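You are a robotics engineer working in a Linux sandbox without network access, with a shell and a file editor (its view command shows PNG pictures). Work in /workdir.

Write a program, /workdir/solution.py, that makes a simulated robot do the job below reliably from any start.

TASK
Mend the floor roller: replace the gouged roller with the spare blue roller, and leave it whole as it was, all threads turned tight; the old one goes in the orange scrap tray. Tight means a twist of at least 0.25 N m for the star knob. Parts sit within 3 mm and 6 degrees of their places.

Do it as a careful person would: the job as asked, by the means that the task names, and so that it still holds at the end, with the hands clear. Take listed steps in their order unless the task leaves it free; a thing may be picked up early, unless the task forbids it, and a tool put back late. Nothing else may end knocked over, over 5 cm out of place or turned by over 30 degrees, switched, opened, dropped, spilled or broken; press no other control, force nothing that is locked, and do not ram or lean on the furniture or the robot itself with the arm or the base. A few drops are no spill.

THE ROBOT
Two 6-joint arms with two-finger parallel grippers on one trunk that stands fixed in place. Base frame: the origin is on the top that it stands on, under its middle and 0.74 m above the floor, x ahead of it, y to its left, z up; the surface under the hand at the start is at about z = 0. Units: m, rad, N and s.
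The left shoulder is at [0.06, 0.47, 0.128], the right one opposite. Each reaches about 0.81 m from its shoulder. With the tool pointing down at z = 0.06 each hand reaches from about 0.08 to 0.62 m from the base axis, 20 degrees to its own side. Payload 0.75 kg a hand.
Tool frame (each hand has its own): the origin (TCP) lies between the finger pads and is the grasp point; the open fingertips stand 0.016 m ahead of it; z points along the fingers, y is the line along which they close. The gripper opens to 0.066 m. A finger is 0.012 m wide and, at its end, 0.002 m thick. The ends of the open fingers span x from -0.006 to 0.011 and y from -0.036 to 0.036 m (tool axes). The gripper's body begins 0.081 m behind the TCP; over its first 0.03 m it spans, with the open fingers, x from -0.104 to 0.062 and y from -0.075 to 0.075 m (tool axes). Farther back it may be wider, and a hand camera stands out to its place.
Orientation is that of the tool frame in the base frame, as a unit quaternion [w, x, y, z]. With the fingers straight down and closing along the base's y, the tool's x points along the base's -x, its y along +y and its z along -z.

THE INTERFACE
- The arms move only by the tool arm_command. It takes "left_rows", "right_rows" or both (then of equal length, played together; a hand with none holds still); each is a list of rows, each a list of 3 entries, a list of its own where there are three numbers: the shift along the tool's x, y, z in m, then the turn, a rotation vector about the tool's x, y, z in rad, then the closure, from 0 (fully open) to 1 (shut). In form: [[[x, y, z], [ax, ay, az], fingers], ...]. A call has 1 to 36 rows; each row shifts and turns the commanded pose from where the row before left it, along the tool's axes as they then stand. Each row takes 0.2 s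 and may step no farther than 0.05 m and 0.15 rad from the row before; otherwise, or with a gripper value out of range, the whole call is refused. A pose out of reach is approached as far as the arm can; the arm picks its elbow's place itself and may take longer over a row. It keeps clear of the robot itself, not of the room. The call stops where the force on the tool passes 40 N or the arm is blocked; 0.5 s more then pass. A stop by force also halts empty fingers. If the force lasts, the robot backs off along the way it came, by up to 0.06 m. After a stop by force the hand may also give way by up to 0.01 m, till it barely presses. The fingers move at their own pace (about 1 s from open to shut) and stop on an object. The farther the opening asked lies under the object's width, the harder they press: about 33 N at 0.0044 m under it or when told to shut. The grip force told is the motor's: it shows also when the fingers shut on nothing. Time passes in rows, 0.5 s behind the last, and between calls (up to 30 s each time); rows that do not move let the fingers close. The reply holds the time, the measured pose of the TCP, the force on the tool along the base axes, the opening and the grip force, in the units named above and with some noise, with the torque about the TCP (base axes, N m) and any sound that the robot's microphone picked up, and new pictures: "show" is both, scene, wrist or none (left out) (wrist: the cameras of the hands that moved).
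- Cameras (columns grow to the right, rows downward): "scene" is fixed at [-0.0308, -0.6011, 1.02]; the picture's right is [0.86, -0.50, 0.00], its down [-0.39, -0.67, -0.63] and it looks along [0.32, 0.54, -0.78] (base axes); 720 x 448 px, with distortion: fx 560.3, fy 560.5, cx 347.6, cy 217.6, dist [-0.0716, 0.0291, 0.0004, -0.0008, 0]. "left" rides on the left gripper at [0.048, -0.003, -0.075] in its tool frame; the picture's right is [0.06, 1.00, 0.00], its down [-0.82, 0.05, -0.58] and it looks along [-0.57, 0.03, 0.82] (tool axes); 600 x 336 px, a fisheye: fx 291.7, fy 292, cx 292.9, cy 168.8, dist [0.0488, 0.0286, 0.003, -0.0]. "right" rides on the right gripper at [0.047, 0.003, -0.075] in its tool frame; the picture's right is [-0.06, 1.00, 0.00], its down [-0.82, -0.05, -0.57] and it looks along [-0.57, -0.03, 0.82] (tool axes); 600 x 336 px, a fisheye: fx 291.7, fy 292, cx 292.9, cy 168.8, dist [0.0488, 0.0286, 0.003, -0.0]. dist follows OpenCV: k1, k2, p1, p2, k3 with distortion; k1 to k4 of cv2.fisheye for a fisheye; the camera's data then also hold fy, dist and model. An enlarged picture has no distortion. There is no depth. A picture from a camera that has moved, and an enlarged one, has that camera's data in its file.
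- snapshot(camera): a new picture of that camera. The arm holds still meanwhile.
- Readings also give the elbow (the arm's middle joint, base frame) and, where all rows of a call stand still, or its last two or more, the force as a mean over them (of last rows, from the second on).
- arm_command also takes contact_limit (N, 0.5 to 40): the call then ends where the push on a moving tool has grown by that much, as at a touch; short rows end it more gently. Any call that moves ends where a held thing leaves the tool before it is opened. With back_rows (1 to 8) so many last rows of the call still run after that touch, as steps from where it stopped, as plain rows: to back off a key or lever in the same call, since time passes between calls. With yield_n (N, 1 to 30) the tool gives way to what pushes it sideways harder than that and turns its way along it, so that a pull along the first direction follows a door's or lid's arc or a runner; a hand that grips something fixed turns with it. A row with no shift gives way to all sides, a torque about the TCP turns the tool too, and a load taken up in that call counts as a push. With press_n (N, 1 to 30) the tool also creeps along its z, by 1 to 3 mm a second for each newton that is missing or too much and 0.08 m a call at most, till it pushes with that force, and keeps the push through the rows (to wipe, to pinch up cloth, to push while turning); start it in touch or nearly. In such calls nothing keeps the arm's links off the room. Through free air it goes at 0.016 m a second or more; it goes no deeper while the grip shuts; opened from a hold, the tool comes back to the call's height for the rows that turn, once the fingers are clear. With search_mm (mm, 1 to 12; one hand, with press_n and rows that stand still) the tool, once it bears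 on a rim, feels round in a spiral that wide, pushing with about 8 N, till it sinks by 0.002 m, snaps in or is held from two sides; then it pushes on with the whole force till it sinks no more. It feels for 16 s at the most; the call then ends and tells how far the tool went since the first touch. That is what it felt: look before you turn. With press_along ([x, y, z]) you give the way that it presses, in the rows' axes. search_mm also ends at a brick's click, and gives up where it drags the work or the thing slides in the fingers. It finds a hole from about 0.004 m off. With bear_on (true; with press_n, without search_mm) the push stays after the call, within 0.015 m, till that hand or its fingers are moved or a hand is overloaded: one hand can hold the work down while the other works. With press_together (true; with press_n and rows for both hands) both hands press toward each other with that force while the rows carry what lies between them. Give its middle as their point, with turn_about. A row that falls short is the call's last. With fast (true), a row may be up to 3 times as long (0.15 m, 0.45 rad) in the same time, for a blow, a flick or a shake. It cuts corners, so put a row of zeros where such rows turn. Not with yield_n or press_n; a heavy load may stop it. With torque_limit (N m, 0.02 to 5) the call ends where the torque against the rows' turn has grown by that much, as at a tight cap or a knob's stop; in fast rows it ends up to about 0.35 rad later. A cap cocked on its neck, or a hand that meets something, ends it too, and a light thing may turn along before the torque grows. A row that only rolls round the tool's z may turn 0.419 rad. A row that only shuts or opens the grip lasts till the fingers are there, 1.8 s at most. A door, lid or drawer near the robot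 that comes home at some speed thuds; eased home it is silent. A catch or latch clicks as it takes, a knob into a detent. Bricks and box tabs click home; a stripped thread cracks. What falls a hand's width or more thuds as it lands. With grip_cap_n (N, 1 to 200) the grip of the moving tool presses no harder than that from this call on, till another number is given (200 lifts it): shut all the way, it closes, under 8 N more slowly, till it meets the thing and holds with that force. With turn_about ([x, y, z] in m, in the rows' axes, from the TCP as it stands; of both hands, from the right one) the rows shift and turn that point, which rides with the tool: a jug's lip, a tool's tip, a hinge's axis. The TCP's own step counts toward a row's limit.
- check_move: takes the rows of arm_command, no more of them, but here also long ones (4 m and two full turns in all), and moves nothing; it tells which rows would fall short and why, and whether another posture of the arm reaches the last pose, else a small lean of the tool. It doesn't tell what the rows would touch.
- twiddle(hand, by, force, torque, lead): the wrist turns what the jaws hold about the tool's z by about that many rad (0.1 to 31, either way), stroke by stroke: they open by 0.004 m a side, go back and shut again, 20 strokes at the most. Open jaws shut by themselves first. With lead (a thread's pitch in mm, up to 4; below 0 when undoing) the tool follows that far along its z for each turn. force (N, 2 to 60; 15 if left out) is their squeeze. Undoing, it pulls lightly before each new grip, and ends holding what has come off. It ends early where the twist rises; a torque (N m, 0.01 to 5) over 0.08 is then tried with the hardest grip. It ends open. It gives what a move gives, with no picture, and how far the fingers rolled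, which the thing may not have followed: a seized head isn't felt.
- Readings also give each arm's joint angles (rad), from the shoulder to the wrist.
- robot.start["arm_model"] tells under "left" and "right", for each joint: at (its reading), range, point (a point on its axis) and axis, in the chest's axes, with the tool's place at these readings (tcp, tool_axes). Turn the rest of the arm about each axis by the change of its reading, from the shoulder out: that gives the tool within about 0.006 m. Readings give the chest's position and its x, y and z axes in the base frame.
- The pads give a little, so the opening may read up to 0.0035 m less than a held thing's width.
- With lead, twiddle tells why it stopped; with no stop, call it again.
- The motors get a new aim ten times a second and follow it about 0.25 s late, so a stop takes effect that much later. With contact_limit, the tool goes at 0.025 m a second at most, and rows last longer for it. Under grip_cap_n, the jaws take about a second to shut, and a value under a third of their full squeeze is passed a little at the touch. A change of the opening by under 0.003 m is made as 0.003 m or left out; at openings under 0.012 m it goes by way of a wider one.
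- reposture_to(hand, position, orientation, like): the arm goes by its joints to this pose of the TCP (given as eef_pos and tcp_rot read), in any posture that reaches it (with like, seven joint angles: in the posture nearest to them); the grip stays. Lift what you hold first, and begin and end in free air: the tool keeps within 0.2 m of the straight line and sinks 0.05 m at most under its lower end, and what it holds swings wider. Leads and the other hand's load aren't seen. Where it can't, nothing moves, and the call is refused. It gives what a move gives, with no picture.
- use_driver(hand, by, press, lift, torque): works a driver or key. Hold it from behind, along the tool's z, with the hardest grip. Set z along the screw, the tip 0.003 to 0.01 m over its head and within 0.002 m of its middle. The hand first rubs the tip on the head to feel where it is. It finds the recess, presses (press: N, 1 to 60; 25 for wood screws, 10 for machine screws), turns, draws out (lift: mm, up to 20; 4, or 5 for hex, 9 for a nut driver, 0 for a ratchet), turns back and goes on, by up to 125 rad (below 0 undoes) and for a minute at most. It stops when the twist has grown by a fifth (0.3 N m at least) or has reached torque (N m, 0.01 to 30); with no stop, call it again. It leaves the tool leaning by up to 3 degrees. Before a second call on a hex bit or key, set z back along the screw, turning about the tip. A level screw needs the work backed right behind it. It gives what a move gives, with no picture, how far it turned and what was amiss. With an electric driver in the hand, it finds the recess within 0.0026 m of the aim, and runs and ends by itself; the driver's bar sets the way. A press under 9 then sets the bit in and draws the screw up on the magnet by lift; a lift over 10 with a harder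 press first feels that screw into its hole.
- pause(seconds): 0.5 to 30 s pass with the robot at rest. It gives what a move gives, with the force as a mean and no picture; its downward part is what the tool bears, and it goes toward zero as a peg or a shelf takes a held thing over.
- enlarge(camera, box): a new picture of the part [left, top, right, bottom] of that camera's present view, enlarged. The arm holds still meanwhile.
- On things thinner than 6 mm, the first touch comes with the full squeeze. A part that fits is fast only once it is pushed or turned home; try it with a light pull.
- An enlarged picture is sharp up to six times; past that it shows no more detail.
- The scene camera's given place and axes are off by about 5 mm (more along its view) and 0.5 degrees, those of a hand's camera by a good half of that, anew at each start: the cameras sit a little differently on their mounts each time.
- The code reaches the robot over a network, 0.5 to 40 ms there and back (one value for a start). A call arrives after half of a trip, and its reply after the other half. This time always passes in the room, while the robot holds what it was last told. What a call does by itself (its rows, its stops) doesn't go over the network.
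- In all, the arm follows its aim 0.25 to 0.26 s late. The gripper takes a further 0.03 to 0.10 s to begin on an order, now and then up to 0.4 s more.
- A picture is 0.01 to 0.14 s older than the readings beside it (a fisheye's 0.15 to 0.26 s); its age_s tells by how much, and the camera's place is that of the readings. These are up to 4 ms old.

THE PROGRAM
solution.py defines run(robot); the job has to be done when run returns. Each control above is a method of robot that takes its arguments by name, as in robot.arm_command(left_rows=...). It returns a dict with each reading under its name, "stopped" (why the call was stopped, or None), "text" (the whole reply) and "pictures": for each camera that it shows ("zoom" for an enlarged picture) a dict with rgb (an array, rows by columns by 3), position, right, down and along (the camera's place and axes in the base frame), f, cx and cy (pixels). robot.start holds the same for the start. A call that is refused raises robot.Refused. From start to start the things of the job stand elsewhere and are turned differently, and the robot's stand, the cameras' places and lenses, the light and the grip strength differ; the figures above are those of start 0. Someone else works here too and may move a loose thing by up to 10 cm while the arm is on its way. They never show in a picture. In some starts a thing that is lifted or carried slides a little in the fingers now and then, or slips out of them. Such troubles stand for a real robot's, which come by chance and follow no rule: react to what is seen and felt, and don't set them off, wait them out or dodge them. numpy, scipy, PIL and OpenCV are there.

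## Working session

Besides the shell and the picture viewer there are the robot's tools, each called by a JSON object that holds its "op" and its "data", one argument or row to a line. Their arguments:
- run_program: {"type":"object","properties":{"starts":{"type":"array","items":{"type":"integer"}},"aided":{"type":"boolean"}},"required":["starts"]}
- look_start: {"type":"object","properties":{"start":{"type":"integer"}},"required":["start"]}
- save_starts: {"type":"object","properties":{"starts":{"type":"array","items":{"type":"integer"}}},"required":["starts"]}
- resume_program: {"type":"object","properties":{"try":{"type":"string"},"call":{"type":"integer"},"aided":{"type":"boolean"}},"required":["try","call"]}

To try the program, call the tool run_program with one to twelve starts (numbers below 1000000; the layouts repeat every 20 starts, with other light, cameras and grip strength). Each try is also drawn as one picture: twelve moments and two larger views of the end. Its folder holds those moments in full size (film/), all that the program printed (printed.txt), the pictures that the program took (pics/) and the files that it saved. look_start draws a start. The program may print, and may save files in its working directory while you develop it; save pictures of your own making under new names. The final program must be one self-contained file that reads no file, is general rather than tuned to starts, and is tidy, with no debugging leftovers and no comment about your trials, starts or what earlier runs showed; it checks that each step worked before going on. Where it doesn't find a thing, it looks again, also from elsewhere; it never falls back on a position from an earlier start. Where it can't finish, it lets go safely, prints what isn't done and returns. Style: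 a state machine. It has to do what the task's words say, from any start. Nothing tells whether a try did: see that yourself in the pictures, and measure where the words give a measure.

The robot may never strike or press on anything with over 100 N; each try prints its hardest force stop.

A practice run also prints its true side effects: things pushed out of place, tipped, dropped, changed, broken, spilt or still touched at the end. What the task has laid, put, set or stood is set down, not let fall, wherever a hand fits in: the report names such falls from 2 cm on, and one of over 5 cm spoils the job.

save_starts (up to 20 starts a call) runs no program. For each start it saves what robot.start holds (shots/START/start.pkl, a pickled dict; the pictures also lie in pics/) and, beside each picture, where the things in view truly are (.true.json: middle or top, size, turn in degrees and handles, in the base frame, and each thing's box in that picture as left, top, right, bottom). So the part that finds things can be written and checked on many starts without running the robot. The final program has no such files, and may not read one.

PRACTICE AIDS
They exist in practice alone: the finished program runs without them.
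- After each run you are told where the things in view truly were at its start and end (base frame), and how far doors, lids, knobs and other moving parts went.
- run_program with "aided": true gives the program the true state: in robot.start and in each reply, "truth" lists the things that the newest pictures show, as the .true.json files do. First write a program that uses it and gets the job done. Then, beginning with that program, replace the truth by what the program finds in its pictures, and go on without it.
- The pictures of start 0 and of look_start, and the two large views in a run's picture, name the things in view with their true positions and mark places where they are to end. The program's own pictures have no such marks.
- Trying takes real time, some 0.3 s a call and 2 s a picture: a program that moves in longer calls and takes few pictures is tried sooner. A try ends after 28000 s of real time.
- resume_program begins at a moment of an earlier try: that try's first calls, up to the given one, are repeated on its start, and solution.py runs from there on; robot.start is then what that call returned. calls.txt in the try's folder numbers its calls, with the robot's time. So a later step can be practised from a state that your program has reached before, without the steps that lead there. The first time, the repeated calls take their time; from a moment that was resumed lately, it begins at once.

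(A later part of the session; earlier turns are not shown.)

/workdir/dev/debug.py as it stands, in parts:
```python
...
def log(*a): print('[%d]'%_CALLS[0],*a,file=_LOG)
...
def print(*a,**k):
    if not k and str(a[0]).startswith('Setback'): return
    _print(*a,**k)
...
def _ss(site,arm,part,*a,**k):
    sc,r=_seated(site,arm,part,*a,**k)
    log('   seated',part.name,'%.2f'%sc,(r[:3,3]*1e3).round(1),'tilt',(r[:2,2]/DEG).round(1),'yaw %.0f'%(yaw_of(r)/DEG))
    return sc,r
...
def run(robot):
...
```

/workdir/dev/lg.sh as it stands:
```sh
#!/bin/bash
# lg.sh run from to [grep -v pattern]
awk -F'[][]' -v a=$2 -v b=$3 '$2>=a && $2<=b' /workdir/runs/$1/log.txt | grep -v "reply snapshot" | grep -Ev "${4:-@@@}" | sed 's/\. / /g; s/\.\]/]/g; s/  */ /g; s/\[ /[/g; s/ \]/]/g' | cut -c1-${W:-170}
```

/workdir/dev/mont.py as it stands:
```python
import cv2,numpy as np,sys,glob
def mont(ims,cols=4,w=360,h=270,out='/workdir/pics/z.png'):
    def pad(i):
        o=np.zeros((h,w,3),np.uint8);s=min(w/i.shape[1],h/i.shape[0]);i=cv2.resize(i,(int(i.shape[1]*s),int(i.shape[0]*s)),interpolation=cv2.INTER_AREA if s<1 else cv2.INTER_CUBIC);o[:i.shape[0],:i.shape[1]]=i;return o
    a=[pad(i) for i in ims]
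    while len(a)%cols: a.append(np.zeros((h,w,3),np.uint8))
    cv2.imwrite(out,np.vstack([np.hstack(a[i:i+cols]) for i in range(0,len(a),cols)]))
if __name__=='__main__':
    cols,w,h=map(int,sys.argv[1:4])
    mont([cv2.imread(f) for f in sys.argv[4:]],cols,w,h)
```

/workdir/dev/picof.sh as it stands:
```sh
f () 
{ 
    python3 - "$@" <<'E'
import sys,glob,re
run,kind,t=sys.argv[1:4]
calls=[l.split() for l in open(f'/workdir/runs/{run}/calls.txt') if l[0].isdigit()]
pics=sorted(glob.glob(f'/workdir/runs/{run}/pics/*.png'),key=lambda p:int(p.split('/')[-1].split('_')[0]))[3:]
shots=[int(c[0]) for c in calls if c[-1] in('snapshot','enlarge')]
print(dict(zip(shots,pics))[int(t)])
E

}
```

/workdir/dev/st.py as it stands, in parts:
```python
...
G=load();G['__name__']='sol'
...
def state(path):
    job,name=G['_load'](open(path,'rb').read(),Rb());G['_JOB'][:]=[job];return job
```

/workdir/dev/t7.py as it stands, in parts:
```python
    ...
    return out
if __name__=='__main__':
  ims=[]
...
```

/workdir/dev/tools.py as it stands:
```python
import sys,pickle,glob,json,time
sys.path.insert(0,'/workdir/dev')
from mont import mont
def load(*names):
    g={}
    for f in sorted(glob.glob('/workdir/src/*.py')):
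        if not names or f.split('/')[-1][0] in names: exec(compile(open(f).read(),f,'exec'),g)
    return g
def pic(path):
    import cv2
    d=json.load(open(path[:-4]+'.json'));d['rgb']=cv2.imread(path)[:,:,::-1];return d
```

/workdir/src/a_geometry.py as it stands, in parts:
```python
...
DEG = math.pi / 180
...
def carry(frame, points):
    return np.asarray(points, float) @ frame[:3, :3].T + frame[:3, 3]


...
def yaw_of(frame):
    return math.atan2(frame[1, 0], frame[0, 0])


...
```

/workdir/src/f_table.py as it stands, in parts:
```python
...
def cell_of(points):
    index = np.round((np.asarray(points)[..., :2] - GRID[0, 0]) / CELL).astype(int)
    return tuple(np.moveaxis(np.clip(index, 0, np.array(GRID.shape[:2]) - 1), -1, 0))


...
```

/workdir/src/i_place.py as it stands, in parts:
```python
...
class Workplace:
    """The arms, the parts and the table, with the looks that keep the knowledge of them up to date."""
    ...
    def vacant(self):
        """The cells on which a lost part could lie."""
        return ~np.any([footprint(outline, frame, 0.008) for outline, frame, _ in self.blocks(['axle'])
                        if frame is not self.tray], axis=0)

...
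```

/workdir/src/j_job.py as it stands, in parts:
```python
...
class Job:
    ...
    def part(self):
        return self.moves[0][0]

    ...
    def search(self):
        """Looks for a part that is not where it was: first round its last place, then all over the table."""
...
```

{"op": "run_program", "data": {
  "starts": [0,1,2,3,4,6,7,8,10,11,13,15],
  "aided": true
}}

```text
start 0: the program ran to its end; ended at 726 s after 433 calls; force stops 1, the hardest at 40 N; side effects: jr knob is still touched; jr gouged was dropped, not set down; picture: runs/023_start0/film.png
truly, at the start (base frame, m): blue roller middle [0.3, 0.05, 0.049], turned -90.0 degrees; nylon spacer middle [0.3, 0.05, 0.082], turned -90.0 degrees; spare blue roller middle [0.198, -0.027, 0.029], turned 62.0 degrees; nylon spacer middle [0.3, 0.05, 0.148], turned -90.0 degrees; blue roller middle [0.3, 0.05, 0.181], turned -90.0 degrees; side plate bar middle [0.321, 0.05, 0.215], turned -90.0 degrees; star knob middle [0.3, 0.05, 0.233], turned -90.0 degrees; gouged roller middle [0.3, 0.05, 0.115], turned -90.0 degrees; scrap top [0.331, -0.153, 0.004], turned 88.0 degrees; roller leaflet middle [0.502, 0.407, 0.133], turned -74.0 degrees; orange scrap tray middle [0.331, -0.153, 0.015], turned 88.0 degrees
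truly, at the end (base frame, m): blue roller middle [0.3, 0.05, 0.049], turned -99.0 degrees; nylon spacer middle [0.3, 0.05, 0.082], turned -97.0 degrees; spare blue roller middle [0.3, 0.049, 0.115], turned 171.0 degrees; nylon spacer middle [0.301, 0.05, 0.148], turned -52.0 degrees; blue roller middle [0.301, 0.05, 0.181], turned -12.0 degrees; side plate bar middle [0.322, 0.05, 0.215], turned -90.0 degrees; star knob middle [0.3, 0.049, 0.248], turned -80.0 degrees; gouged roller middle [0.331, -0.157, 0.033], turned -77.0 degrees; scrap top [0.331, -0.153, 0.004], turned 88.0 degrees; hand roller frame middle [0.45, 0.05, 0.121], turned -90.0 degrees; orange scrap tray middle [0.331, -0.153, 0.015], turned 88.0 degrees; roller leaflet middle [0.502, 0.407, 0.133], turned -74.0 degrees
dev stop at start_thread
real 826 s, calls 433

start 1: the program ran to its end; ended at 607 s after 379 calls; force stops 0; side effects: jr knob is still touched; jr gouged was dropped, not set down; picture: runs/023_start1/film.png
truly, at the start (base frame, m): blue roller middle [0.25, 0.1, 0.049], turned -90.0 degrees; nylon spacer middle [0.25, 0.1, 0.082], turned -90.0 degrees; spare blue roller middle [0.285, -0.016, 0.029], turned -58.0 degrees; nylon spacer middle [0.25, 0.1, 0.148], turned -90.0 degrees; blue roller middle [0.25, 0.1, 0.181], turned -90.0 degrees; side plate bar middle [0.271, 0.1, 0.215], turned -90.0 degrees; star knob middle [0.25, 0.1, 0.233], turned -90.0 degrees; gouged roller middle [0.25, 0.1, 0.115], turned -90.0 degrees; scrap top [0.241, -0.163, 0.004], turned -126.0 degrees; hand roller frame middle [0.4, 0.1, 0.121], turned -90.0 degrees; roller leaflet middle [0.482, 0.433, 0.133], turned -90.0 degrees; orange scrap tray middle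 [0.241, -0.163, 0.015], turned -126.0 degrees
truly, at the end (base frame, m): blue roller middle [0.25, 0.099, 0.049], turned -90.0 degrees; nylon spacer middle [0.25, 0.1, 0.082], turned -90.0 degrees; spare blue roller middle [0.25, 0.1, 0.115], turned -46.0 degrees; nylon spacer middle [0.25, 0.099, 0.148], turned -82.0 degrees; blue roller middle [0.25, 0.099, 0.181], turned -90.0 degrees; side plate bar middle [0.271, 0.1, 0.215], turned -90.0 degrees; star knob middle [0.25, 0.099, 0.25], turned 177.0 degrees; gouged roller middle [0.235, -0.163, 0.033], turned -123.0 degrees; scrap top [0.241, -0.163, 0.004], turned -126.0 degrees; hand roller frame middle [0.4, 0.1, 0.121], turned -90.0 degrees; orange scrap tray middle [0.241, -0.163, 0.015], turned -126.0 degrees; roller leaflet middle [0.482, 0.433, 0.133], turned -90.0 degrees
dev stop at start_thread
real 734 s, calls 379

start 2: the program ran to its end; ended at 1025 s after 439 calls; force stops 0; side effects: none; picture: runs/023_start2/film.png
truly, at the start (base frame, m): blue roller middle [0.3, 0.1, 0.049], turned -90.0 degrees; spare blue roller middle [0.346, -0.012, 0.029], turned 83.0 degrees; blue roller middle [0.3, 0.1, 0.181], turned -90.0 degrees; side plate bar middle [0.321, 0.1, 0.215], turned -90.0 degrees; star knob middle [0.3, 0.1, 0.233], turned -90.0 degrees; gouged roller middle [0.3, 0.1, 0.115], turned -90.0 degrees; scrap top [0.291, -0.152, 0.004], turned 47.0 degrees; hand roller frame middle [0.45, 0.1, 0.121], turned -90.0 degrees
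truly, at the end (base frame, m): blue roller middle [0.3, 0.1, 0.049], turned -90.0 degrees; nylon spacer middle [0.3, 0.1, 0.082], turned -90.0 degrees; spare blue roller middle [0.346, -0.012, 0.029], turned 83.0 degrees; blue roller middle [0.3, 0.1, 0.181], turned -90.0 degrees; side plate bar middle [0.32, 0.1, 0.215], turned -91.0 degrees; star knob middle [0.218, 0.709, 0.02], turned 115.0 degrees; gouged roller middle [0.3, 0.1, 0.115], turned -90.0 degrees; scrap top [0.291, -0.152, 0.004], turned 47.0 degrees; roller leaflet middle [0.566, 0.406, 0.133], turned -86.0 degrees
Not done: putting the star knob aside; putting the side plate aside; putting the outer roller aside; putting the spacer aside; putting the gouged roller in the scrap tray; putting the spare roller on the axle; putting the spacer on the axle; putting the outer roller on the axle; putting the side plate on the axle; putting the star knob on the axle.
real 1103 s, calls 439

start 3: the program ran to its end; ended at 509 s after 306 calls; force stops 0; side effects: jr knob is still touched; picture: runs/023_start3/film.png
truly, at the start (base frame, m): blue roller middle [0.2, 0.0, 0.049], turned -90.0 degrees; nylon spacer middle [0.2, 0.0, 0.082], turned -90.0 degrees; spare blue roller middle [0.194, -0.098, 0.029], turned -94.0 degrees; nylon spacer middle [0.2, 0.0, 0.148], turned -90.0 degrees; blue roller middle [0.2, 0.0, 0.181], turned -90.0 degrees; side plate bar middle [0.221, 0.0, 0.215], turned -90.0 degrees; star knob middle [0.2, 0.0, 0.233], turned -90.0 degrees; gouged roller middle [0.2, 0.0, 0.115], turned -90.0 degrees; scrap top [0.3, -0.27, 0.004], turned -90.0 degrees; hand roller frame middle [0.35, 0.0, 0.121], turned -90.0 degrees; roller leaflet middle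 [0.421, 0.312, 0.133], turned -108.0 degrees; orange scrap tray middle [0.3, -0.27, 0.015], turned -90.0 degrees
truly, at the end (base frame, m): blue roller middle [0.2, 0.0, 0.049], turned -90.0 degrees; nylon spacer middle [0.2, 0.0, 0.082], turned -92.0 degrees; spare blue roller middle [0.2, 0.0, 0.115], turned -103.0 degrees; nylon spacer middle [0.2, -0.001, 0.148], turned -92.0 degrees; blue roller middle [0.2, -0.001, 0.181], turned -91.0 degrees; side plate bar middle [0.22, -0.001, 0.215], turned -90.0 degrees; star knob middle [0.198, 0.002, 0.246], turned -88.0 degrees; gouged roller middle [0.304, -0.271, 0.033], turned -157.0 degrees; scrap top [0.3, -0.27, 0.004], turned -90.0 degrees; hand roller frame middle [0.349, 0.0, 0.121], turned -90.0 degrees; orange scrap tray middle [0.3, -0.27, 0.015], turned -90.0 degrees; roller leaflet middle [0.421, 0.312, 0.133], turned -108.0 degrees
dev stop at start_thread
real 596 s, calls 306

start 4: the program ran to its end; ended at 959 s after 559 calls; force stops 0; side effects: jr roller2 on the floor; picture: runs/023_start4/film.png
truly, at the start (base frame, m): blue roller middle [0.3, 0.0, 0.049], turned -90.0 degrees; nylon spacer middle [0.3, 0.0, 0.082], turned -90.0 degrees; spare blue roller middle [0.199, -0.067, 0.029], turned -21.0 degrees; nylon spacer middle [0.3, 0.0, 0.148], turned -90.0 degrees; blue roller middle [0.3, 0.0, 0.181], turned -90.0 degrees; side plate bar middle [0.321, 0.0, 0.215], turned -90.0 degrees; star knob middle [0.3, 0.0, 0.233], turned -90.0 degrees; gouged roller middle [0.3, 0.0, 0.115], turned -90.0 degrees; scrap top [0.253, -0.28, 0.004], turned 46.0 degrees; roller leaflet middle [0.528, 0.359, 0.133], turned -106.0 degrees; hand roller frame middle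 [0.45, 0.0, 0.121], turned -90.0 degrees; orange scrap tray middle [0.253, -0.28, 0.015], turned 46.0 degrees
truly, at the end (base frame, m): blue roller middle [0.3, 0.0, 0.049], turned -90.0 degrees; nylon spacer middle [0.3, 0.0, 0.082], turned -90.0 degrees; spare blue roller middle [0.199, -0.067, 0.029], turned -21.0 degrees; nylon spacer middle [0.3, 0.0, 0.148], turned -90.0 degrees; side plate bar middle [0.166, 0.155, 0.004], turned -96.0 degrees; star knob middle [0.301, 0.14, 0.014], turned -85.0 degrees; gouged roller middle [0.3, 0.0, 0.115], turned -90.0 degrees; scrap top [0.253, -0.28, 0.004], turned 46.0 degrees; roller leaflet middle [0.528, 0.359, 0.133], turned -106.0 degrees; orange scrap tray middle [0.253, -0.28, 0.015], turned 46.0 degrees
Not done: putting the outer roller aside; putting the spacer aside; putting the gouged roller in the scrap tray; putting the spare roller on the axle; putting the spacer on the axle; putting the outer roller on the axle; putting the side plate on the axle; putting the star knob on the axle.
real 985 s, calls 559

start 6: the program ran to its end; ended at 568 s after 333 calls; force stops 0; side effects: jr gouged was dropped, not set down; picture: runs/023_start6/film.png
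truly, at the start (base frame, m): blue roller middle [0.25, 0.05, 0.049], turned -90.0 degrees; nylon spacer middle [0.25, 0.05, 0.082], turned -90.0 degrees; spare blue roller middle [0.185, -0.089, 0.029], turned -45.0 degrees; nylon spacer middle [0.25, 0.05, 0.148], turned -90.0 degrees; blue roller middle [0.25, 0.05, 0.181], turned -90.0 degrees; side plate bar middle [0.271, 0.05, 0.215], turned -90.0 degrees; star knob middle [0.25, 0.05, 0.233], turned -90.0 degrees; gouged roller middle [0.25, 0.05, 0.115], turned -90.0 degrees; scrap top [0.35, -0.22, 0.004], turned -90.0 degrees; roller leaflet middle [0.462, 0.381, 0.133], turned -95.0 degrees; hand roller frame middle [0.4, 0.05, 0.121], turned -90.0 degrees; orange scrap tray middle [0.35, -0.22, 0.015], turned -90.0 degrees
truly, at the end (base frame, m): 
Not done: putting the spacer aside; putting the spacer on the axle; putting the outer roller on the axle; putting the side plate on the axle; putting the star knob on the axle.
real 665 s, calls 333

start 7: the program ran to its end; ended at 709 s after 421 calls; force stops 0; side effects: jr knob is still touched; picture: runs/023_start7/film.png
truly, at the start (base frame, m): blue roller middle [0.3, 0.05, 0.049], turned -90.0 degrees; nylon spacer middle [0.3, 0.05, 0.082], turned -90.0 degrees; spare blue roller middle [0.298, -0.054, 0.029], turned -157.0 degrees; nylon spacer middle [0.3, 0.05, 0.148], turned -90.0 degrees; blue roller middle [0.3, 0.05, 0.181], turned -90.0 degrees; side plate bar middle [0.321, 0.05, 0.215], turned -90.0 degrees; star knob middle [0.3, 0.05, 0.233], turned -90.0 degrees; gouged roller middle [0.3, 0.05, 0.115], turned -90.0 degrees; scrap top [0.4, -0.22, 0.004], turned -90.0 degrees; roller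 leaflet middle [0.56, 0.38, 0.133], turned -85.0 degrees; orange scrap tray middle [0.4, -0.22, 0.015], turned -90.0 degrees
truly, at the end (base frame, m): blue roller middle [0.3, 0.05, 0.049], turned -90.0 degrees; nylon spacer middle [0.3, 0.05, 0.082], turned -90.0 degrees; spare blue roller middle [0.301, 0.05, 0.115], turned -157.0 degrees; nylon spacer middle [0.3, 0.05, 0.148], turned -94.0 degrees; blue roller middle [0.3, 0.05, 0.181], turned 73.0 degrees; side plate bar middle [0.322, 0.05, 0.215], turned 90.0 degrees; star knob middle [0.301, 0.05, 0.248], turned -43.0 degrees; gouged roller middle [0.396, -0.226, 0.033], turned -70.0 degrees; scrap top [0.4, -0.22, 0.004], turned -90.0 degrees; hand roller frame middle [0.45, 0.05, 0.121], turned -90.0 degrees; orange scrap tray middle [0.4, -0.22, 0.015], turned -90.0 degrees; roller leaflet middle [0.56, 0.38, 0.133], turned -85.0 degrees
dev stop at start_thread
real 889 s, calls 421

start 8: the program ran to its end; ended at 846 s after 511 calls; force stops 0; side effects: jr knob is still touched; jr gouged was dropped, not set down; picture: runs/023_start8/film.png
truly, at the start (base frame, m): blue roller middle [0.15, 0.0, 0.049], turned -90.0 degrees; spare blue roller middle [0.14, -0.09, 0.029], turned -157.0 degrees; blue roller middle [0.15, 0.0, 0.181], turned -90.0 degrees; side plate bar middle [0.171, 0.0, 0.215], turned -90.0 degrees; star knob middle [0.15, 0.0, 0.233], turned -90.0 degrees; gouged roller middle [0.15, 0.0, 0.115], turned -90.0 degrees; scrap top [0.25, -0.27, 0.004], turned -90.0 degrees; hand roller frame middle [0.3, 0.0, 0.121], turned -90.0 degrees; roller leaflet middle [0.454, 0.277, 0.133], turned -82.0 degrees; orange scrap tray middle [0.25, -0.27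, 0.015], turned -90.0 degrees
truly, at the end (base frame, m): blue roller middle [0.15, 0.0, 0.049], turned -90.0 degrees; nylon spacer middle [0.15, 0.0, 0.082], turned -90.0 degrees; spare blue roller middle [0.149, 0.0, 0.115], turned -168.0 degrees; nylon spacer middle [0.149, 0.0, 0.148], turned 12.0 degrees; blue roller middle [0.15, -0.001, 0.181], turned 106.0 degrees; side plate bar middle [0.17, 0.0, 0.215], turned -90.0 degrees; star knob middle [0.149, 0.0, 0.248], turned -74.0 degrees; gouged roller middle [0.248, -0.271, 0.033], turned -134.0 degrees; scrap top [0.25, -0.27, 0.004], turned -90.0 degrees; hand roller frame middle [0.299, 0.0, 0.121], turned -90.0 degrees; orange scrap tray middle [0.25, -0.27, 0.015], turned -90.0 degrees; roller leaflet middle [0.457, 0.278, 0.133], turned -82.0 degrees
dev stop at start_thread
real 993 s, calls 511

start 10: the program ran to its end; ended at 1235 s after 712 calls; force stops 0; side effects: none; picture: runs/023_start10/film.png
truly, at the start (base frame, m): blue roller middle [0.2, 0.1, 0.049], turned -90.0 degrees; spare blue roller middle [0.205, -0.027, 0.029], turned -39.0 degrees; nylon spacer middle [0.2, 0.1, 0.148], turned -90.0 degrees; blue roller middle [0.2, 0.1, 0.181], turned -90.0 degrees; side plate bar middle [0.221, 0.1, 0.215], turned -90.0 degrees; star knob middle [0.2, 0.1, 0.233], turned -90.0 degrees; gouged roller middle [0.2, 0.1, 0.115], turned -90.0 degrees; scrap top [0.3, -0.17, 0.004], turned -90.0 degrees; hand roller frame middle [0.35, 0.1, 0.121], turned -90.0 degrees; roller leaflet middle [0.384, 0.392, 0.133], turned -107.0 degrees; orange scrap tray middle [0.3, -0.17, 0.015], turned -90.0 degrees
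truly, at the end (base frame, m): blue roller middle [0.2, 0.1, 0.049], turned -90.0 degrees; spare blue roller middle [0.2, 0.1, 0.115], turned -28.0 degrees; nylon spacer middle [0.2, 0.1, 0.148], turned 122.0 degrees; blue roller middle [0.078, 0.138, 0.024], turned 126.0 degrees; side plate bar middle [0.175, 0.195, 0.004], turned -150.0 degrees; star knob middle [0.046, 0.173, 0.014], turned -103.0 degrees; gouged roller middle [0.305, -0.174, 0.033], turned -102.0 degrees; scrap top [0.3, -0.17, 0.004], turned -90.0 degrees; roller leaflet middle [0.384, 0.393, 0.133], turned -107.0 degrees; hand roller frame middle [0.349, 0.1, 0.121], turned -90.0 degrees
Not done: putting the outer roller on the axle; putting the side plate on the axle; putting the star knob on the axle.
real 1239 s, calls 712

start 11: the program ran to its end; ended at 1156 s after 658 calls; force stops 0; side effects: jr roller2 on the floor; jr roller1 was dropped, not set down; jr roller2 was dropped, not set down; picture: runs/023_start11/film.png
truly, at the start (base frame, m): blue roller middle [0.25, 0.0, 0.049], turned -90.0 degrees; nylon spacer middle [0.25, 0.0, 0.082], turned -90.0 degrees; spare blue roller middle [0.329, 0.091, 0.029], turned 100.0 degrees; blue roller middle [0.25, 0.0, 0.181], turned -90.0 degrees; side plate bar middle [0.271, 0.0, 0.215], turned -90.0 degrees; star knob middle [0.25, 0.0, 0.233], turned -90.0 degrees; gouged roller middle [0.25, 0.0, 0.115], turned -90.0 degrees; scrap top [0.318, -0.135, 0.004], turned -89.0 degrees; roller leaflet middle [0.448, 0.366, 0.133], turned -72.0 degrees; hand roller frame middle [0.4, 0.0, 0.121], turned -90.0 degrees; orange scrap tray middle [0.318, -0.135, 0.015], turned -89.0 degrees
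truly, at the end (base frame, m): blue roller middle [0.25, 0.0, 0.049], turned -90.0 degrees; nylon spacer middle [0.25, 0.0, 0.082], turned -90.0 degrees; spare blue roller middle [0.25, 0.0, 0.115], turned -172.0 degrees; nylon spacer middle [0.25, 0.0, 0.148], turned 9.0 degrees; side plate bar middle [0.18, 0.213, 0.004], turned -26.0 degrees; star knob middle [0.114, 0.078, 0.014], turned -96.0 degrees; gouged roller middle [0.321, -0.13, 0.033], turned -92.0 degrees; scrap top [0.318, -0.135, 0.004], turned -89.0 degrees; roller leaflet middle [0.448, 0.366, 0.133], turned -72.0 degrees
Not done: putting the outer roller on the axle; putting the side plate on the axle; putting the star knob on the axle.
real 1118 s, calls 658

start 13: the program ran to its end; ended at 1206 s after 749 calls; force stops 0; side effects: none; picture: runs/023_start13/film.png
truly, at the start (base frame, m): blue roller middle [0.25, 0.05, 0.049], turned -90.0 degrees; nylon spacer middle [0.25, 0.05, 0.082], turned -90.0 degrees; spare blue roller middle [0.277, -0.048, 0.029], turned -110.0 degrees; nylon spacer middle [0.25, 0.05, 0.148], turned -90.0 degrees; blue roller middle [0.25, 0.05, 0.181], turned -90.0 degrees; side plate bar middle [0.271, 0.05, 0.215], turned -90.0 degrees; star knob middle [0.25, 0.05, 0.233], turned -90.0 degrees; gouged roller middle [0.25, 0.05, 0.115], turned -90.0 degrees; scrap top [0.294, -0.187, 0.004], turned -1.0 degrees; roller leaflet middle [0.478, 0.388, 0.133], turned -82.0 degrees; orange scrap tray middle [0.294, -0.187, 0.015], turned -1.0 degrees
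truly, at the end (base frame, m): blue roller middle [0.25, 0.051, 0.049], turned -86.0 degrees; nylon spacer middle [0.25, 0.05, 0.082], turned -88.0 degrees; spare blue roller middle [0.274, -0.191, 0.028], turned 177.0 degrees; blue roller middle [0.177, 0.205, 0.029], turned 127.0 degrees; side plate bar middle [0.333, 0.153, 0.004], turned -89.0 degrees; star knob middle [0.111, 0.098, 0.014], turned -94.0 degrees; gouged roller middle [0.326, -0.209, 0.033], turned -134.0 degrees; scrap top [0.29, -0.187, 0.004], turned 1.0 degrees; roller leaflet middle [0.478, 0.388, 0.133], turned -82.0 degrees
Not done: putting the spare roller on the axle; putting the spacer on the axle; putting the outer roller on the axle; putting the side plate on the axle; putting the star knob on the axle.
real 1344 s, calls 749

start 15: the program ran to its end; ended at 728 s after 413 calls; force stops 0; side effects: jr knob is still touched; jr gouged was dropped, not set down; picture: runs/023_start15/film.png
truly, at the start (base frame, m): blue roller middle [0.3, 0.05, 0.049], turned -90.0 degrees; nylon spacer middle [0.3, 0.05, 0.082], turned -90.0 degrees; spare blue roller middle [0.336, 0.148, 0.029], turned -44.0 degrees; nylon spacer middle [0.3, 0.05, 0.148], turned -90.0 degrees; blue roller middle [0.3, 0.05, 0.181], turned -90.0 degrees; side plate bar middle [0.321, 0.05, 0.215], turned -90.0 degrees; star knob middle [0.3, 0.05, 0.233], turned -90.0 degrees; gouged roller middle [0.3, 0.05, 0.115], turned -90.0 degrees; scrap top [0.217, -0.165, 0.004], turned 165.0 degrees; hand roller frame middle [0.45, 0.05, 0.121], turned -90.0 degrees; orange scrap tray middle [0.217, -0.165, 0.015], turned 165.0 degrees
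truly, at the end (base frame, m): blue roller middle [0.3, 0.051, 0.049], turned -90.0 degrees; nylon spacer middle [0.3, 0.051, 0.082], turned -90.0 degrees; spare blue roller middle [0.3, 0.051, 0.115], turned 35.0 degrees; nylon spacer middle [0.3, 0.05, 0.148], turned -82.0 degrees; blue roller middle [0.3, 0.05, 0.181], turned 160.0 degrees; side plate bar middle [0.321, 0.051, 0.215], turned 90.0 degrees; star knob middle [0.299, 0.05, 0.249], turned -68.0 degrees; gouged roller middle [0.215, -0.165, 0.033], turned -139.0 degrees; scrap top [0.217, -0.165, 0.004], turned 164.0 degrees; hand roller frame middle [0.449, 0.05, 0.121], turned -90.0 degrees; orange scrap tray middle [0.217, -0.165, 0.015], turned 164.0 degrees
dev stop at start_thread
real 844 s, calls 413
```

```bash
cd /workdir; dev/py dev/drops.py '023_*' | sed -E 's/( x)+/ x+/g; s/<[0-9]+ (search|plan): ([^>]{12})[^>]*>/<\1 \2>/g; s/caught: side [0-9]+ //g' | cut -c1-330
```

```text
023_start0 
  [112] DROP outer roller: true[187, 52, 29] t0 clean 1.00 found[181, 54, 2] t0.0 
  [156] DROP gouged roller: true[329, -132, 33] t0 clean 0.43 found[324, -134, 7] t0.0 
  [202] DROP spare roller: true[172, 150, 24] t90 clean 1.00 found[52, 54, 2] t0.0 <225 grasp: left 6 : at 40 N> clean 1.00 found[169, 152, 0] t90 true[82, 140, 4] t0 found[80, 142, 2] t0.0 true[55, 50, 29] t0 clean 1.00 found[50, 51, 2] t0.0 
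  [331] DROP outer roller: true[50, 57, 29] t0 clean 1.00 found[45, 59, 2] t0.0 
  [381] DROP side plate: true[220, 215, 4] t0 found[208, 196, 0] t0.0 | end start_thread
023_start1 
  [98] DROP side plate: true[271, 100, 215] t0 caught [  0.   0. 211.] lean 0 
  [166] DROP gouged roller: true[234, -185, 33] t0 clean 0.30 found[239, -179, 6] t0.0 
  [211] DROP spare roller: true[250, 100, 115] t0 caught [ 0.  0. 86.] lean 0 
  [285] DROP side plate: true[268, 260, 4] t0 found[251, 255, 3] t0.0 
  [332] DROP star knob: true[95, -13, 16] t51 found[102, -14, -5] t54 | end start_thread
023_start2 
  [80] DROP star knob: true[227, 689, 20] t90 true[218, 709, 20] t90 x+ <search star knob do> x+ <search star knob do> x+ <search star knob do> x+ <search star knob do> x+ <search star knob do> x+ found[547, 203, 0] t90 <plan no arm can m> GIVEUP | end give_up
023_start3 
  [146] DROP gouged roller: true[199, 0, 115] t0 caught [ 0.  0. 86.] lean 0 | end start_thread
023_start4 
  [96] DROP side plate: true[166, 155, 4] t0 caught [  0.   0. 211.] lean 0 <110 grasp: fingers have not caught the side plate> found[185, 155, 0] t0.0 
  [135] DROP outer roller: true[-759, 825, -716] t90 x+ <search outer roller> x+ <search outer roller> x+ <search outer roller> x+ <search outer roller> x+ <search outer roller> x+ <search outer roller> GIVEUP | end give_up
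023_start6 
  [112] DROP outer roller: true[119, 234, 29] t0 clean 1.00 found[115, 237, 0] t0.0 
  [157] DROP gouged roller: true[372, -204, 33] t0 clean 0.35 found[372, -199, 6] t0.0 
  [202] DROP spare roller: true[262, -245, 24] t90 clean 1.00 found[261, -240, 0] t90 ENDS 
  [285] DROP spacer: found[-156, 93, -5] t90 <plan no arm can m> found[-157, 71, -7] t90 <plan no arm can m> <plan no arm can m> found[-158, 51, -7] t90 <plan no arm can m> <plan no arm can m> found[-157, -14, -8] t90 <plan no arm can m> GIVEUP | end give_up
023_start7 
  [81] DROP star knob: true[435, 200, 16] t52 x+ found[433, 197, 0] t54 
  [176] DROP outer roller: clean 1.00 found[161, 330, 1] t0.0 
  [203] DROP spacer: found[397, 173, 1] t0.0 
  [231] DROP gouged roller: clean 0.28 found[419, -184, 7] t0.0 
  [357] DROP side plate: true[212, 56, 4] t0 found[226, 35, 1] t0.0 | end start_thread
023_start8 
  [82] DROP star knob: true[172, 147, 14] t0 x+ found[182, 148, -2] t0.0 
  [129] DROP outer roller: true[150, 0, 181] t0 caught [  0.   0. 152.] lean 0 
  [146] SLIP outer roller: true[272, 220, 29] t0 clean 1.00 found[281, 221, 2] t0.0 
  [191] DROP gouged roller: true[253, -282, 33] t0 clean 0.33 found[256, -282, 5] t0.0 
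  [237] DROP spare roller: true[142, -89, 29] t0 clean 1.00 found[146, -89, 0] t0.0 
  [292] DROP spacer: true[234, 350, 4] t0 x+ found[246, 353, 2] t0.0 
  [364] DROP outer roller: true[302, 112, 24] t90 clean 1.00 found[313, 115, 0] t90 
  [434] DROP side plate: true[44, 165, 4] t0 found[39, 161, -2] t0.0 
  [459] SLIP side plate: true[41, 169, 4] t0 found[38, 162, -2] t0.0 | end start_thread
023_start10 <11 survey: floor roller does not show> 
  [116] DROP side plate: true[175, 195, 4] t180 found[190, 178, 2] t0.0 
  [165] DROP spacer: true[-112, 265, 4] t180 found[-111, 262, 2] t0.0 
  [190] DROP gouged roller: true[200, 100, 115] t0 caught [ 0.  0. 86.] lean 0 
  [288] DROP outer roller: true[78, 138, 24] t90 x+ <search outer roller> x+ <search outer roller> x+ <search outer roller> x+ <search outer roller> x+ <search outer roller> x+ <search outer roller> GIVEUP | end give_up
023_start11 
  [80] DROP star knob: true[114, 78, 14] t0 found[118, 79, -2] t0.0 
  [120] DROP outer roller: true[250, 1, 181] t0 caught [  0.   0. 152.] lean 0 
  [154] DROP spacer: true[123, -96, 4] t0 found[122, -96, 2] t0.0 
  [200] SLIP spare roller: true[330, 84, 29] t0 
  [201] SLIP spare roller: true[330, 84, 29] t0 clean 1.00 found[330, 86, -1] t0.0 
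  [226] DROP spare roller: true[274, 164, 24] t90 clean 1.00 found[273, 167, -2] t90 
  [318] DROP outer roller: true[544, 425, -712] t84 true[573, 406, -715] t90 x+ <search outer roller> x+ <search outer roller> x+ <search outer roller> x+ <search outer roller> x+ <search outer roller> x+ <search outer roller> GIVEUP | end give_up
023_start13 
  [80] DROP star knob: true[111, 98, 14] t0 found[121, 101, -2] t0.0 
  [104] DROP side plate: true[333, 153, 4] t180 x+ found[361, 153, 2] t0.0 
  [149] DROP outer roller: true[189, 134, 24] t90 clean 1.00 found[197, 137, 0] t90 
  [192] DROP spacer: true[299, 263, 4] t180 <search left arm has> found[309, 259, 4] t0.0 
  [252] DROP spare roller: true[274, -191, 28] t90 x+ <search spare roller> x+ <search spare roller> x+ <search spare roller> x+ <search spare roller> x+ <search spare roller> x+ <search spare roller> GIVEUP | end give_up
023_start15 
  [97] DROP side plate: true[184, 245, 4] t0 found[216, 240, 3] t0.0 
  [124] DROP outer roller: clean 0.99 found[405, 315, -2] t0.0 
  [164] DROP gouged roller: x+ clean 0.53 found[164, -309, 1] t90 
  [271] DROP outer roller: true[387, 178, 24] t90 x+ clean 1.00 found[396, 174, -1] t90 ENDS <383 lift: star knob has not come up> true[168, 94, 14] t0 found[173, 93, -2] t0.0 | end start_thread
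```

```bash
cd /workdir; for a in "10 288 330" "13 252 300"; do set -- $a; echo "-- $1"; dev/lg.sh 023_start$1 $2 $3 "colour|sync|chi2|travel|TRUTH|reply|fit " | cut -c1-160 | head -30; ls runs/023_start$1/s*_stray.pkl | head -12 | xargs -n1 basename | tr '\n' ' '; done
```

```text
-- 10
[288] !! Setback('the right arm was stopped: injected drop at row 16 of 27')
[288] == recover outer roller -> axle right t 502 cpu 35
[289] recover r 4 t 504 [184 61 346] miss [0.5 0.7 8.4] [1.3 -0.2 0.8] lead [2 3 -4 -4 13 5] F [1 -17 -10] Mz 0.02 t6 -0.05 w 65.9 g 0
[289] == search_axle outer roller -> axle right t 504 cpu 35
[294] seated outer roller 0.19 [0.1 -1.9 152.1] tilt [2.7 -3.5] yaw 0
[295] seated outer roller 0.11 [0.8 -5.6 229.3] tilt [-5.3 -33.1] yaw -0
[296] seated outer roller 0.11 [3.3 -4.6 210.4] tilt [-11.2 -33.3] yaw -1
[296] == search outer roller -> axle right t 507 cpu 36
[305] stray at [0.04 0.135] False
[323] stray at [0.09 0.135] False
s130_stray.pkl s179_stray.pkl s303_stray.pkl s321_stray.pkl s340_stray.pkl s344_stray.pkl s349_stray.pkl s352_stray.pkl s367_stray.pkl s371_stray.pkl s387_stray.pkl s391_stray.pkl -- 13
[252] !! Setback('the right arm was stopped: injected drop at row 15 of 25')
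[252] == recover spare roller -> axle right t 456 cpu 52
[253] recover r 5 t 458 [255 37 385] miss [0.3 -0.5 9.5] [1.3 -0.4 -0.4] lead [-1 -13 25 5 -8 -0] F [-1 -17 -11] Mz 0.07 t6 -0.02 w 66.0 g 0
[253] == search_axle spare roller -> axle right t 458 cpu 52
[258] seated spare roller 0.24 [-0.2 -0.1 85.8] tilt [0.8 -0.4] yaw -0
[259] seated spare roller 0.12 [-2 -1.5 226.3] tilt [-3 -1.8] yaw 0
[260] seated spare roller 0.14 [-11.7 -4.5 207.7] tilt [16.5 4.7] yaw 0
[260] == search spare roller -> axle right t 460 cpu 54
[267] stray at [0.395 -0.295] False
[271] stray at [0.27 -0.175] False
[274] stray at [0.24 0.06] False
[278] stray at [0.275 -0.225] False
[294] stray at [0.345 -0.215] False
[298] stray at [0.255 -0.195] False
s093_stray.pkl s118_stray.pkl s121_stray.pkl s137_stray.pkl s163_stray.pkl s219_stray.pkl s266_stray.pkl s269_stray.pkl s273_stray.pkl s276_stray.pkl s292_stray.pkl s296_stray.pkl 
```

```bash
cd /workdir; . dev/picof.sh; python3 dev/mont.py 4 320 280 $(f 023_start10 x 304) $(f 023_start10 x 305) $(f 023_start10 x 322) $(f 023_start10 x 323) $(f 023_start13 x 270) $(f 023_start13 x 271) $(f 023_start13 x 297) $(f 023_start13 x 298); for a in "10 323" "13 271" "13 298"; do set -- $a; grep "^\[$2\]" runs/023_start$1/log.txt | tail -11 | cut -c1-110; done
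```

```text
[323]    TRUTH {'name': 'blue roller', 'centre': [0.078, 0.138, 0.024], 'size': [0.05, 0.048, 0.058], 'yaw': 1
[323]    colour outer roller 90 share 0.90 seen 1.00 b-r 1.10
[323]    fit 107 ROLLER score 0.21 n 124 moved [0.5 0.  0.8] [ 0.1 -0.4  0. ]
[323]    fit 108 ROLLER score 0.79 n 123 moved [ 0.7 -0.3 -1.6] [-5.  1. -0.]
[323]    fit 109 ROLLER score 0.21 n 124 moved [ 0.   4.5 -0.3] [ 1.1 -0.3 -0.7]
[323]    fit 110 ROLLER score 0.14 n 124 moved [ 0.7  2.8 -3.1] [ 4.5 -0.1 -0.1]
[323]    colour outer roller 90 share 0.85 seen 1.00 b-r 1.14
[323]    stray at [0.09  0.135] False
[271]    TRUTH {'name': 'spare blue roller', 'centre': [0.274, -0.191, 0.028], 'size': [0.05, 0.048, 0.058], '
[271]    fit 196 ROLLER score 0.80 n 129 moved [ 0.2  0.1 -0.2] [-0.  -0.5  0.1]
[271]    fit 197 ROLLER score 0.80 n 129 moved [-0.3  0.8  0. ] [ 0.7 -0.5  0. ]
[271]    fit 198 ROLLER score 0.17 n 132 moved [2.2 7.8 3.4] [ 8.4 -1.6 -0.9]
[271]    colour spare roller 90 share 0.79 seen 1.00 b-r 1.08
[271]    fit 199 ROLLER score 0.79 n 129 moved [-4.  -4.4  9.2] [-25.2  -1.3  -1. ]
[271]    stray at [ 0.27  -0.175] False
[298]    TRUTH {'name': 'spare blue roller', 'centre': [0.274, -0.191, 0.028], 'size': [0.05, 0.048, 0.058], '
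[298]    fit 229 ROLLER score 0.22 n 136 moved [ -0.3  -1.9 -12.9] [-1.9 -2.   0.3]
[298]    fit 230 ROLLER score 0.78 n 132 moved [-0.  0. -0.] [ 0.  -0.  -0.3]
[298]    fit 231 ROLLER score 0.78 n 131 moved [-2.3  2.9  0.1] [ 1.1 -0.2 -0.7]
[298]    fit 232 ROLLER score 0.26 n 115 moved [ 0.4 -0.1  0.5] [-0.1  0.1  0.1]
[298]    stray at [ 0.255 -0.195] False
```

View /workdir/pics/z.png

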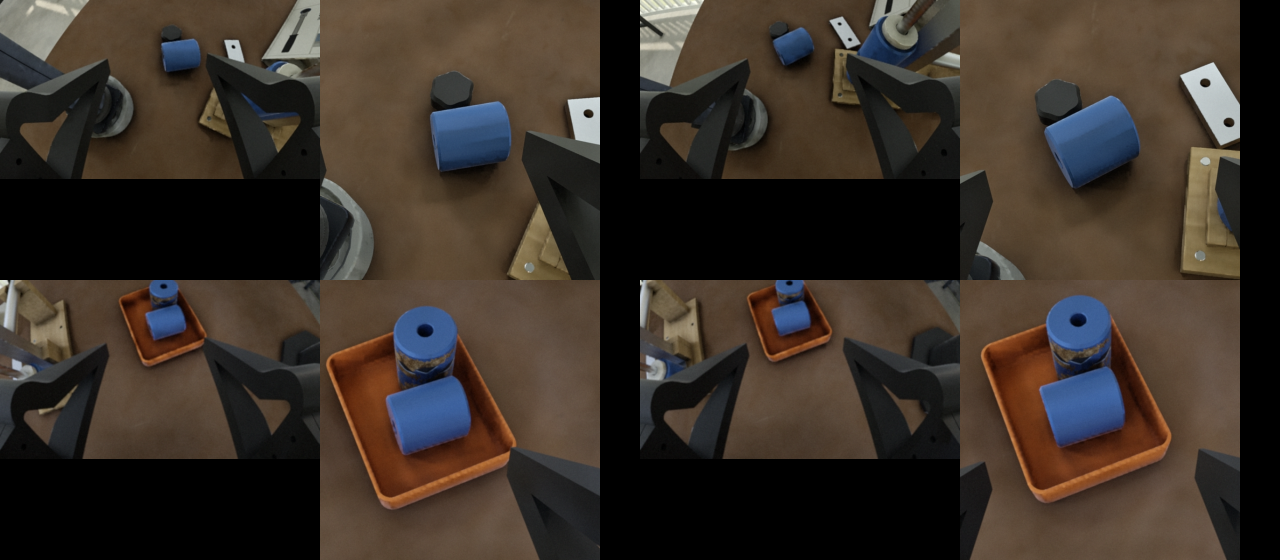

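```bash
cd /workdir; cat dev/st.py | cut -c1-200; sed -n '/^class View/,/^class Solid/p' src/b_vision.py | head -70; sed -n '/^def locate/,$p' src/b_vision.py
```

```text
# load a dumped job offline: job=state('runs/X/sNNN_name.pkl')
import sys,os,pickle;sys.path.insert(0,'/workdir/dev')
from tools import *
G=load();G['__name__']='sol'
_cwd=os.getcwd();os.makedirs('/tmp/w',exist_ok=True);os.chdir('/tmp/w');exec(open('/workdir/dev/debug.py').read(),G);os.chdir(_cwd)
G['locate']=G['_locate']
globals().update({k:v for k,v in G.items() if not k.startswith('__')})
class Rb:
    start={'t':0};Refused=KeyError
def state(path):
    job,name=G['_load'](open(path,'rb').read(),Rb());G['_JOB'][:]=[job];return job
class View:
    """A picture with its lens."""

    def __init__(self, picture):
        self.rgb = np.asarray(picture['rgb'])
        self.size = np.array(self.rgb.shape[1::-1])
        self.told = pose(picture['position'],
                         Rotation.from_matrix(np.column_stack([picture[k] for k in ('right', 'down', 'along')])).as_matrix())
        self.focal = np.array([picture['f'], picture.get('fy', picture['f'])])
        self.centre = np.array([picture['cx'], picture['cy']])
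        self.fisheye = picture.get('model') == 'fisheye'
        self.lens = np.asarray(picture.get('dist', np.zeros(5)), float)
        smooth = cv2.GaussianBlur(self.rgb.astype(np.float32), (0, 0), 0.9)
        self.log = np.log(smooth + 0.25 * float(np.median(smooth)) + 6)

    def project(self, points):
        """Pixels of points given in the camera's axes."""
        k = self.lens
        off = np.hypot(points[..., 0], points[..., 1]) + 1e-9
        if self.fisheye:
            a = np.minimum(np.arctan2(off, points[..., 2]), 1.6)
            radius = a * (1 + k[0] * a ** 2 + k[1] * a ** 4 + k[2] * a ** 6 + k[3] * a ** 8)
        else:
            a = off / np.maximum(points[..., 2], 1e-4)
            near = np.minimum(a, 1.2)
            radius = a * (1 + k[0] * near ** 2 + k[1] * near ** 4)
        return self.centre + self.focal * points[..., :2] * (radius / off)[..., None]

    def rays(self, pixels):
        """Directions, in the camera's axes, of pixels."""
        flat = (np.asarray(pixels, float) - self.centre) / self.focal
        angles = np.linspace(0, 1.45, 600)
        along = np.column_stack([np.sin(angles), 0 * angles, np.cos(angles)])
        table = (self.project(along)[:, 0] - self.centre[0]) / self.focal[0]
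        a = np.interp(np.linalg.norm(flat, axis=-1), table, angles)[..., None]
        return np.concatenate([unit(flat) * np.sin(a), np.cos(a)], axis=-1)

    def inside(self, pixels, margin=3):
        return np.all((pixels >= margin) & (pixels <= self.size - 1 - margin), axis=-1)

    def sample(self, pixels):
        """Log colours at pixels."""
        flat = pixels.reshape(len(pixels), -1, 2).astype(np.float32)
        out = cv2.remap(self.log, flat, None, cv2.INTER_LINEAR, borderMode=cv2.BORDER_REPLICATE)
        return out.reshape(pixels.shape[:-1] + (3,))


def contrast(step, look):
    """How well a change of colour (inner less outer side) suits a material's edge."""
    weights = CONTRAST[look]
    if weights is None:
        grey = step.mean(axis=-1, keepdims=True)
        return np.linalg.norm(step - 0.6 * grey, axis=-1) * 1.2
    return np.maximum(step @ np.array(weights, np.float32), 0)


# ---------------------------------------------------------------- shapes

class Solid:
def locate(view, shape, prior, covariance, others=()):
    """Finds a shape whose frame in the camera's axes is known as roughly as `covariance` says."""
    outline = Outline(view, shape, prior, others)
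    if len(outline.points) < 12:
        return Fit(prior)
    slopes = outline.lay(prior)[2]
    blur = math.sqrt(np.mean(np.einsum('nij,jk,nik->n', slopes, covariance, slopes)))
    guesses = [prior]
    if blur > 3:
        outline = Outline(view, shape, prior, others, spacing=5.0 * max(1, len(outline.points) / 160))
        pixels, normals, slopes = outline.lay(prior)
        direction = np.round(np.arctan2(normals[:, 1], normals[:, 0]) * 8 / math.pi).astype(int) % 16
        maps = edge_maps(view, np.unique(outline.look), np.clip(blur / 8, 2, 5))
        slopes, root = slopes.reshape(-1, 6).astype(np.float32), np.linalg.cholesky(covariance)
        chance = np.random.default_rng(0)

        def rate(draws):
            moved = ((pixels.astype(np.float32).ravel() + (draws @ root.T).astype(np.float32) @ slopes.T) / 2).astype(int)
            u, v = np.clip(moved[:, 0::2], 0, maps.shape[3] - 1), np.clip(moved[:, 1::2], 0, maps.shape[2] - 1)
            return maps[outline.look, direction, v, u].mean(axis=1) - 0.002 * np.sum(draws ** 2, axis=1)

        draws = chance.normal(size=(int(np.clip(150 * blur, 1000, 8000)), 6)) * 1.2
        draws = draws[np.argsort(-rate(draws))[:16]]
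        for scale in np.geomspace(0.5, min(0.1, 2 / blur), 7):
            trials = draws[:, None] + chance.normal(size=(len(draws), 80, 6)) * scale
            trials[:, 0] = draws
            marks = rate(trials.reshape(-1, 6)).reshape(len(draws), -1)
            draws = trials[np.arange(len(draws)), marks.argmax(axis=1)]
        twists = []
        for twist in draws[np.argsort(-marks.max(axis=1))] @ root.T:
            if len(twists) < 3 and all(np.abs(slopes @ (twist - t)).mean() > 2 for t in twists):
                twists.append(twist)
        guesses += [prior @ nudge(twist) for twist in twists]
    fits = [refine(view, shape, guess, prior, covariance, others) for guess in guesses]
    return max(fits, key=SCORE)
```

```bash
cd /workdir; cat > dev/replay.py <<'E'
# replay.py RUN CALL : replays sight_stray from the pickle at CALL with the pictures of the next two calls
from st import *
import json,subprocess,re
from PIL import Image
def pic(run,call):
    p=subprocess.run(['bash','-c','cd /workdir; . dev/picof.sh; f %s x %d'%(run,call)],capture_output=True,text=True).stdout.strip()
    d=json.load(open(p[:-4]+'.json'));d['rgb']=np.array(Image.open(p).convert('RGB'));return d
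def replay(run,call,verbose=True):
    job=state('/workdir/runs/%s/s%03d_stray.pkl'%(run,call));site=job.site
    L=open('/workdir/runs/%s/log.txt'%run).read()
    m=re.search(r'\[(%d|%d)\]\s+stray at \[(.*?)\] (\w+)'%(call+1,call+2),L);place=np.array(m[2].split(),float)
    class R:
        def snapshot(s,camera): return {'pictures':{camera:pic(run,call+1)}}
        def enlarge(s,camera,box): return {'pictures':{'zoom':pic(run,call+2)}}
    site.robot=R()
    fr=Workplace.fit_resting
    def spy(s,arm,view,part,kind,frame,doubt):
        sc,f=fr(s,arm,view,part,kind,frame,doubt)
        if verbose and sc>0.35: print('   t%d'%kind.tipped,doubt,'%.2f'%sc,(carry(f,kind.middle*[1,1,0])*1e3).round(0),'yaw %.0f'%(yaw_of(f)/DEG),'vacant',s.vacant()[cell_of(carry(f,kind.middle))])
        return sc,f
    Workplace.fit_resting=spy
    try: r=G['_stray'](site,job.arm,job.part,place)
    finally: Workplace.fit_resting=fr
    print(run,call,job.part.name,place,'was',m[3],'now',r,*([(job.part.frame[:3,3]*1e3).round(0),job.part.kind.tipped] if r else []))
    return job,r
if __name__=='__main__':
    for c in sys.argv[2:]: job,_=replay(sys.argv[1],int(c))
    print([(p.name,p.where,(p.frame[:3,3]*1e3).round(0)) for p in job.site.parts if p.where in('table','tray')],job.site.tray[:2,3])
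E
dev/py dev/replay.py 023_start10 303 321; dev/py dev/replay.py 023_start13 269 296
```

```text
   t90 0.01 0.77 [ 79. 138.   1.] yaw 36 vacant False
   t90 0.01 0.76 [ 79. 138.   0.] yaw 36 vacant False
   t90 0.01 0.77 [ 79. 138.   1.] yaw 36 vacant False
   t90 0.003 0.77 [ 79. 138.   1.] yaw 36 vacant False
   t90 0.003 0.76 [ 79. 138.   0.] yaw 36 vacant False
023_start10 303 outer roller [0.04  0.135] was False now False
   t90 0.01 0.49 [ 81. 138.   0.] yaw 31 vacant False
   t90 0.01 0.80 [ 78. 139.  -1.] yaw 36 vacant False
   t90 0.01 0.80 [ 78. 139.  -1.] yaw 36 vacant False
   t90 0.003 0.79 [ 78. 139.  -1.] yaw 36 vacant False
023_start10 321 outer roller [0.09  0.135] was False now False
[('star knob', 'table', array([ 65., 151.,   1.])), ('side plate', 'table', array([190., 178.,   2.])), ('gouged roller', 'tray', array([ 309., -171.,    4.]))] [ 0.3088 -0.17  ]
   t90 0.01 0.80 [ 276. -191.    8.] yaw 86 vacant False
   t90 0.01 0.80 [ 276. -191.    8.] yaw 86 vacant False
   t90 0.01 0.78 [ 276. -192.    7.] yaw 87 vacant False
   t90 0.003 0.80 [ 276. -191.    8.] yaw 86 vacant False
   t90 0.003 0.80 [ 276. -191.    8.] yaw 86 vacant False
   t90 0.003 0.79 [ 277. -191.    7.] yaw 86 vacant False
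023_start13 269 spare roller [ 0.27  -0.175] was False now False
   t90 0.01 0.81 [ 275. -192.    8.] yaw 85 vacant False
   t90 0.01 0.78 [ 275. -192.    8.] yaw 86 vacant False
   t90 0.01 0.77 [ 278. -192.    6.] yaw 87 vacant False
   t90 0.003 0.78 [ 275. -192.    8.] yaw 86 vacant False
   t90 0.003 0.78 [ 275. -192.    8.] yaw 86 vacant False
023_start13 296 spare roller [ 0.255 -0.195] was False now False
[('star knob', 'table', array([121., 101.,  -2.])), ('side plate', 'table', array([361., 153.,   2.])), ('outer roller', 'table', array([184., 206.,   2.])), ('spacer', 'table', array([309., 259.,   4.])), ('gouged roller', 'tray', array([ 300., -189.,    7.]))] [ 0.3025 -0.1875]
```

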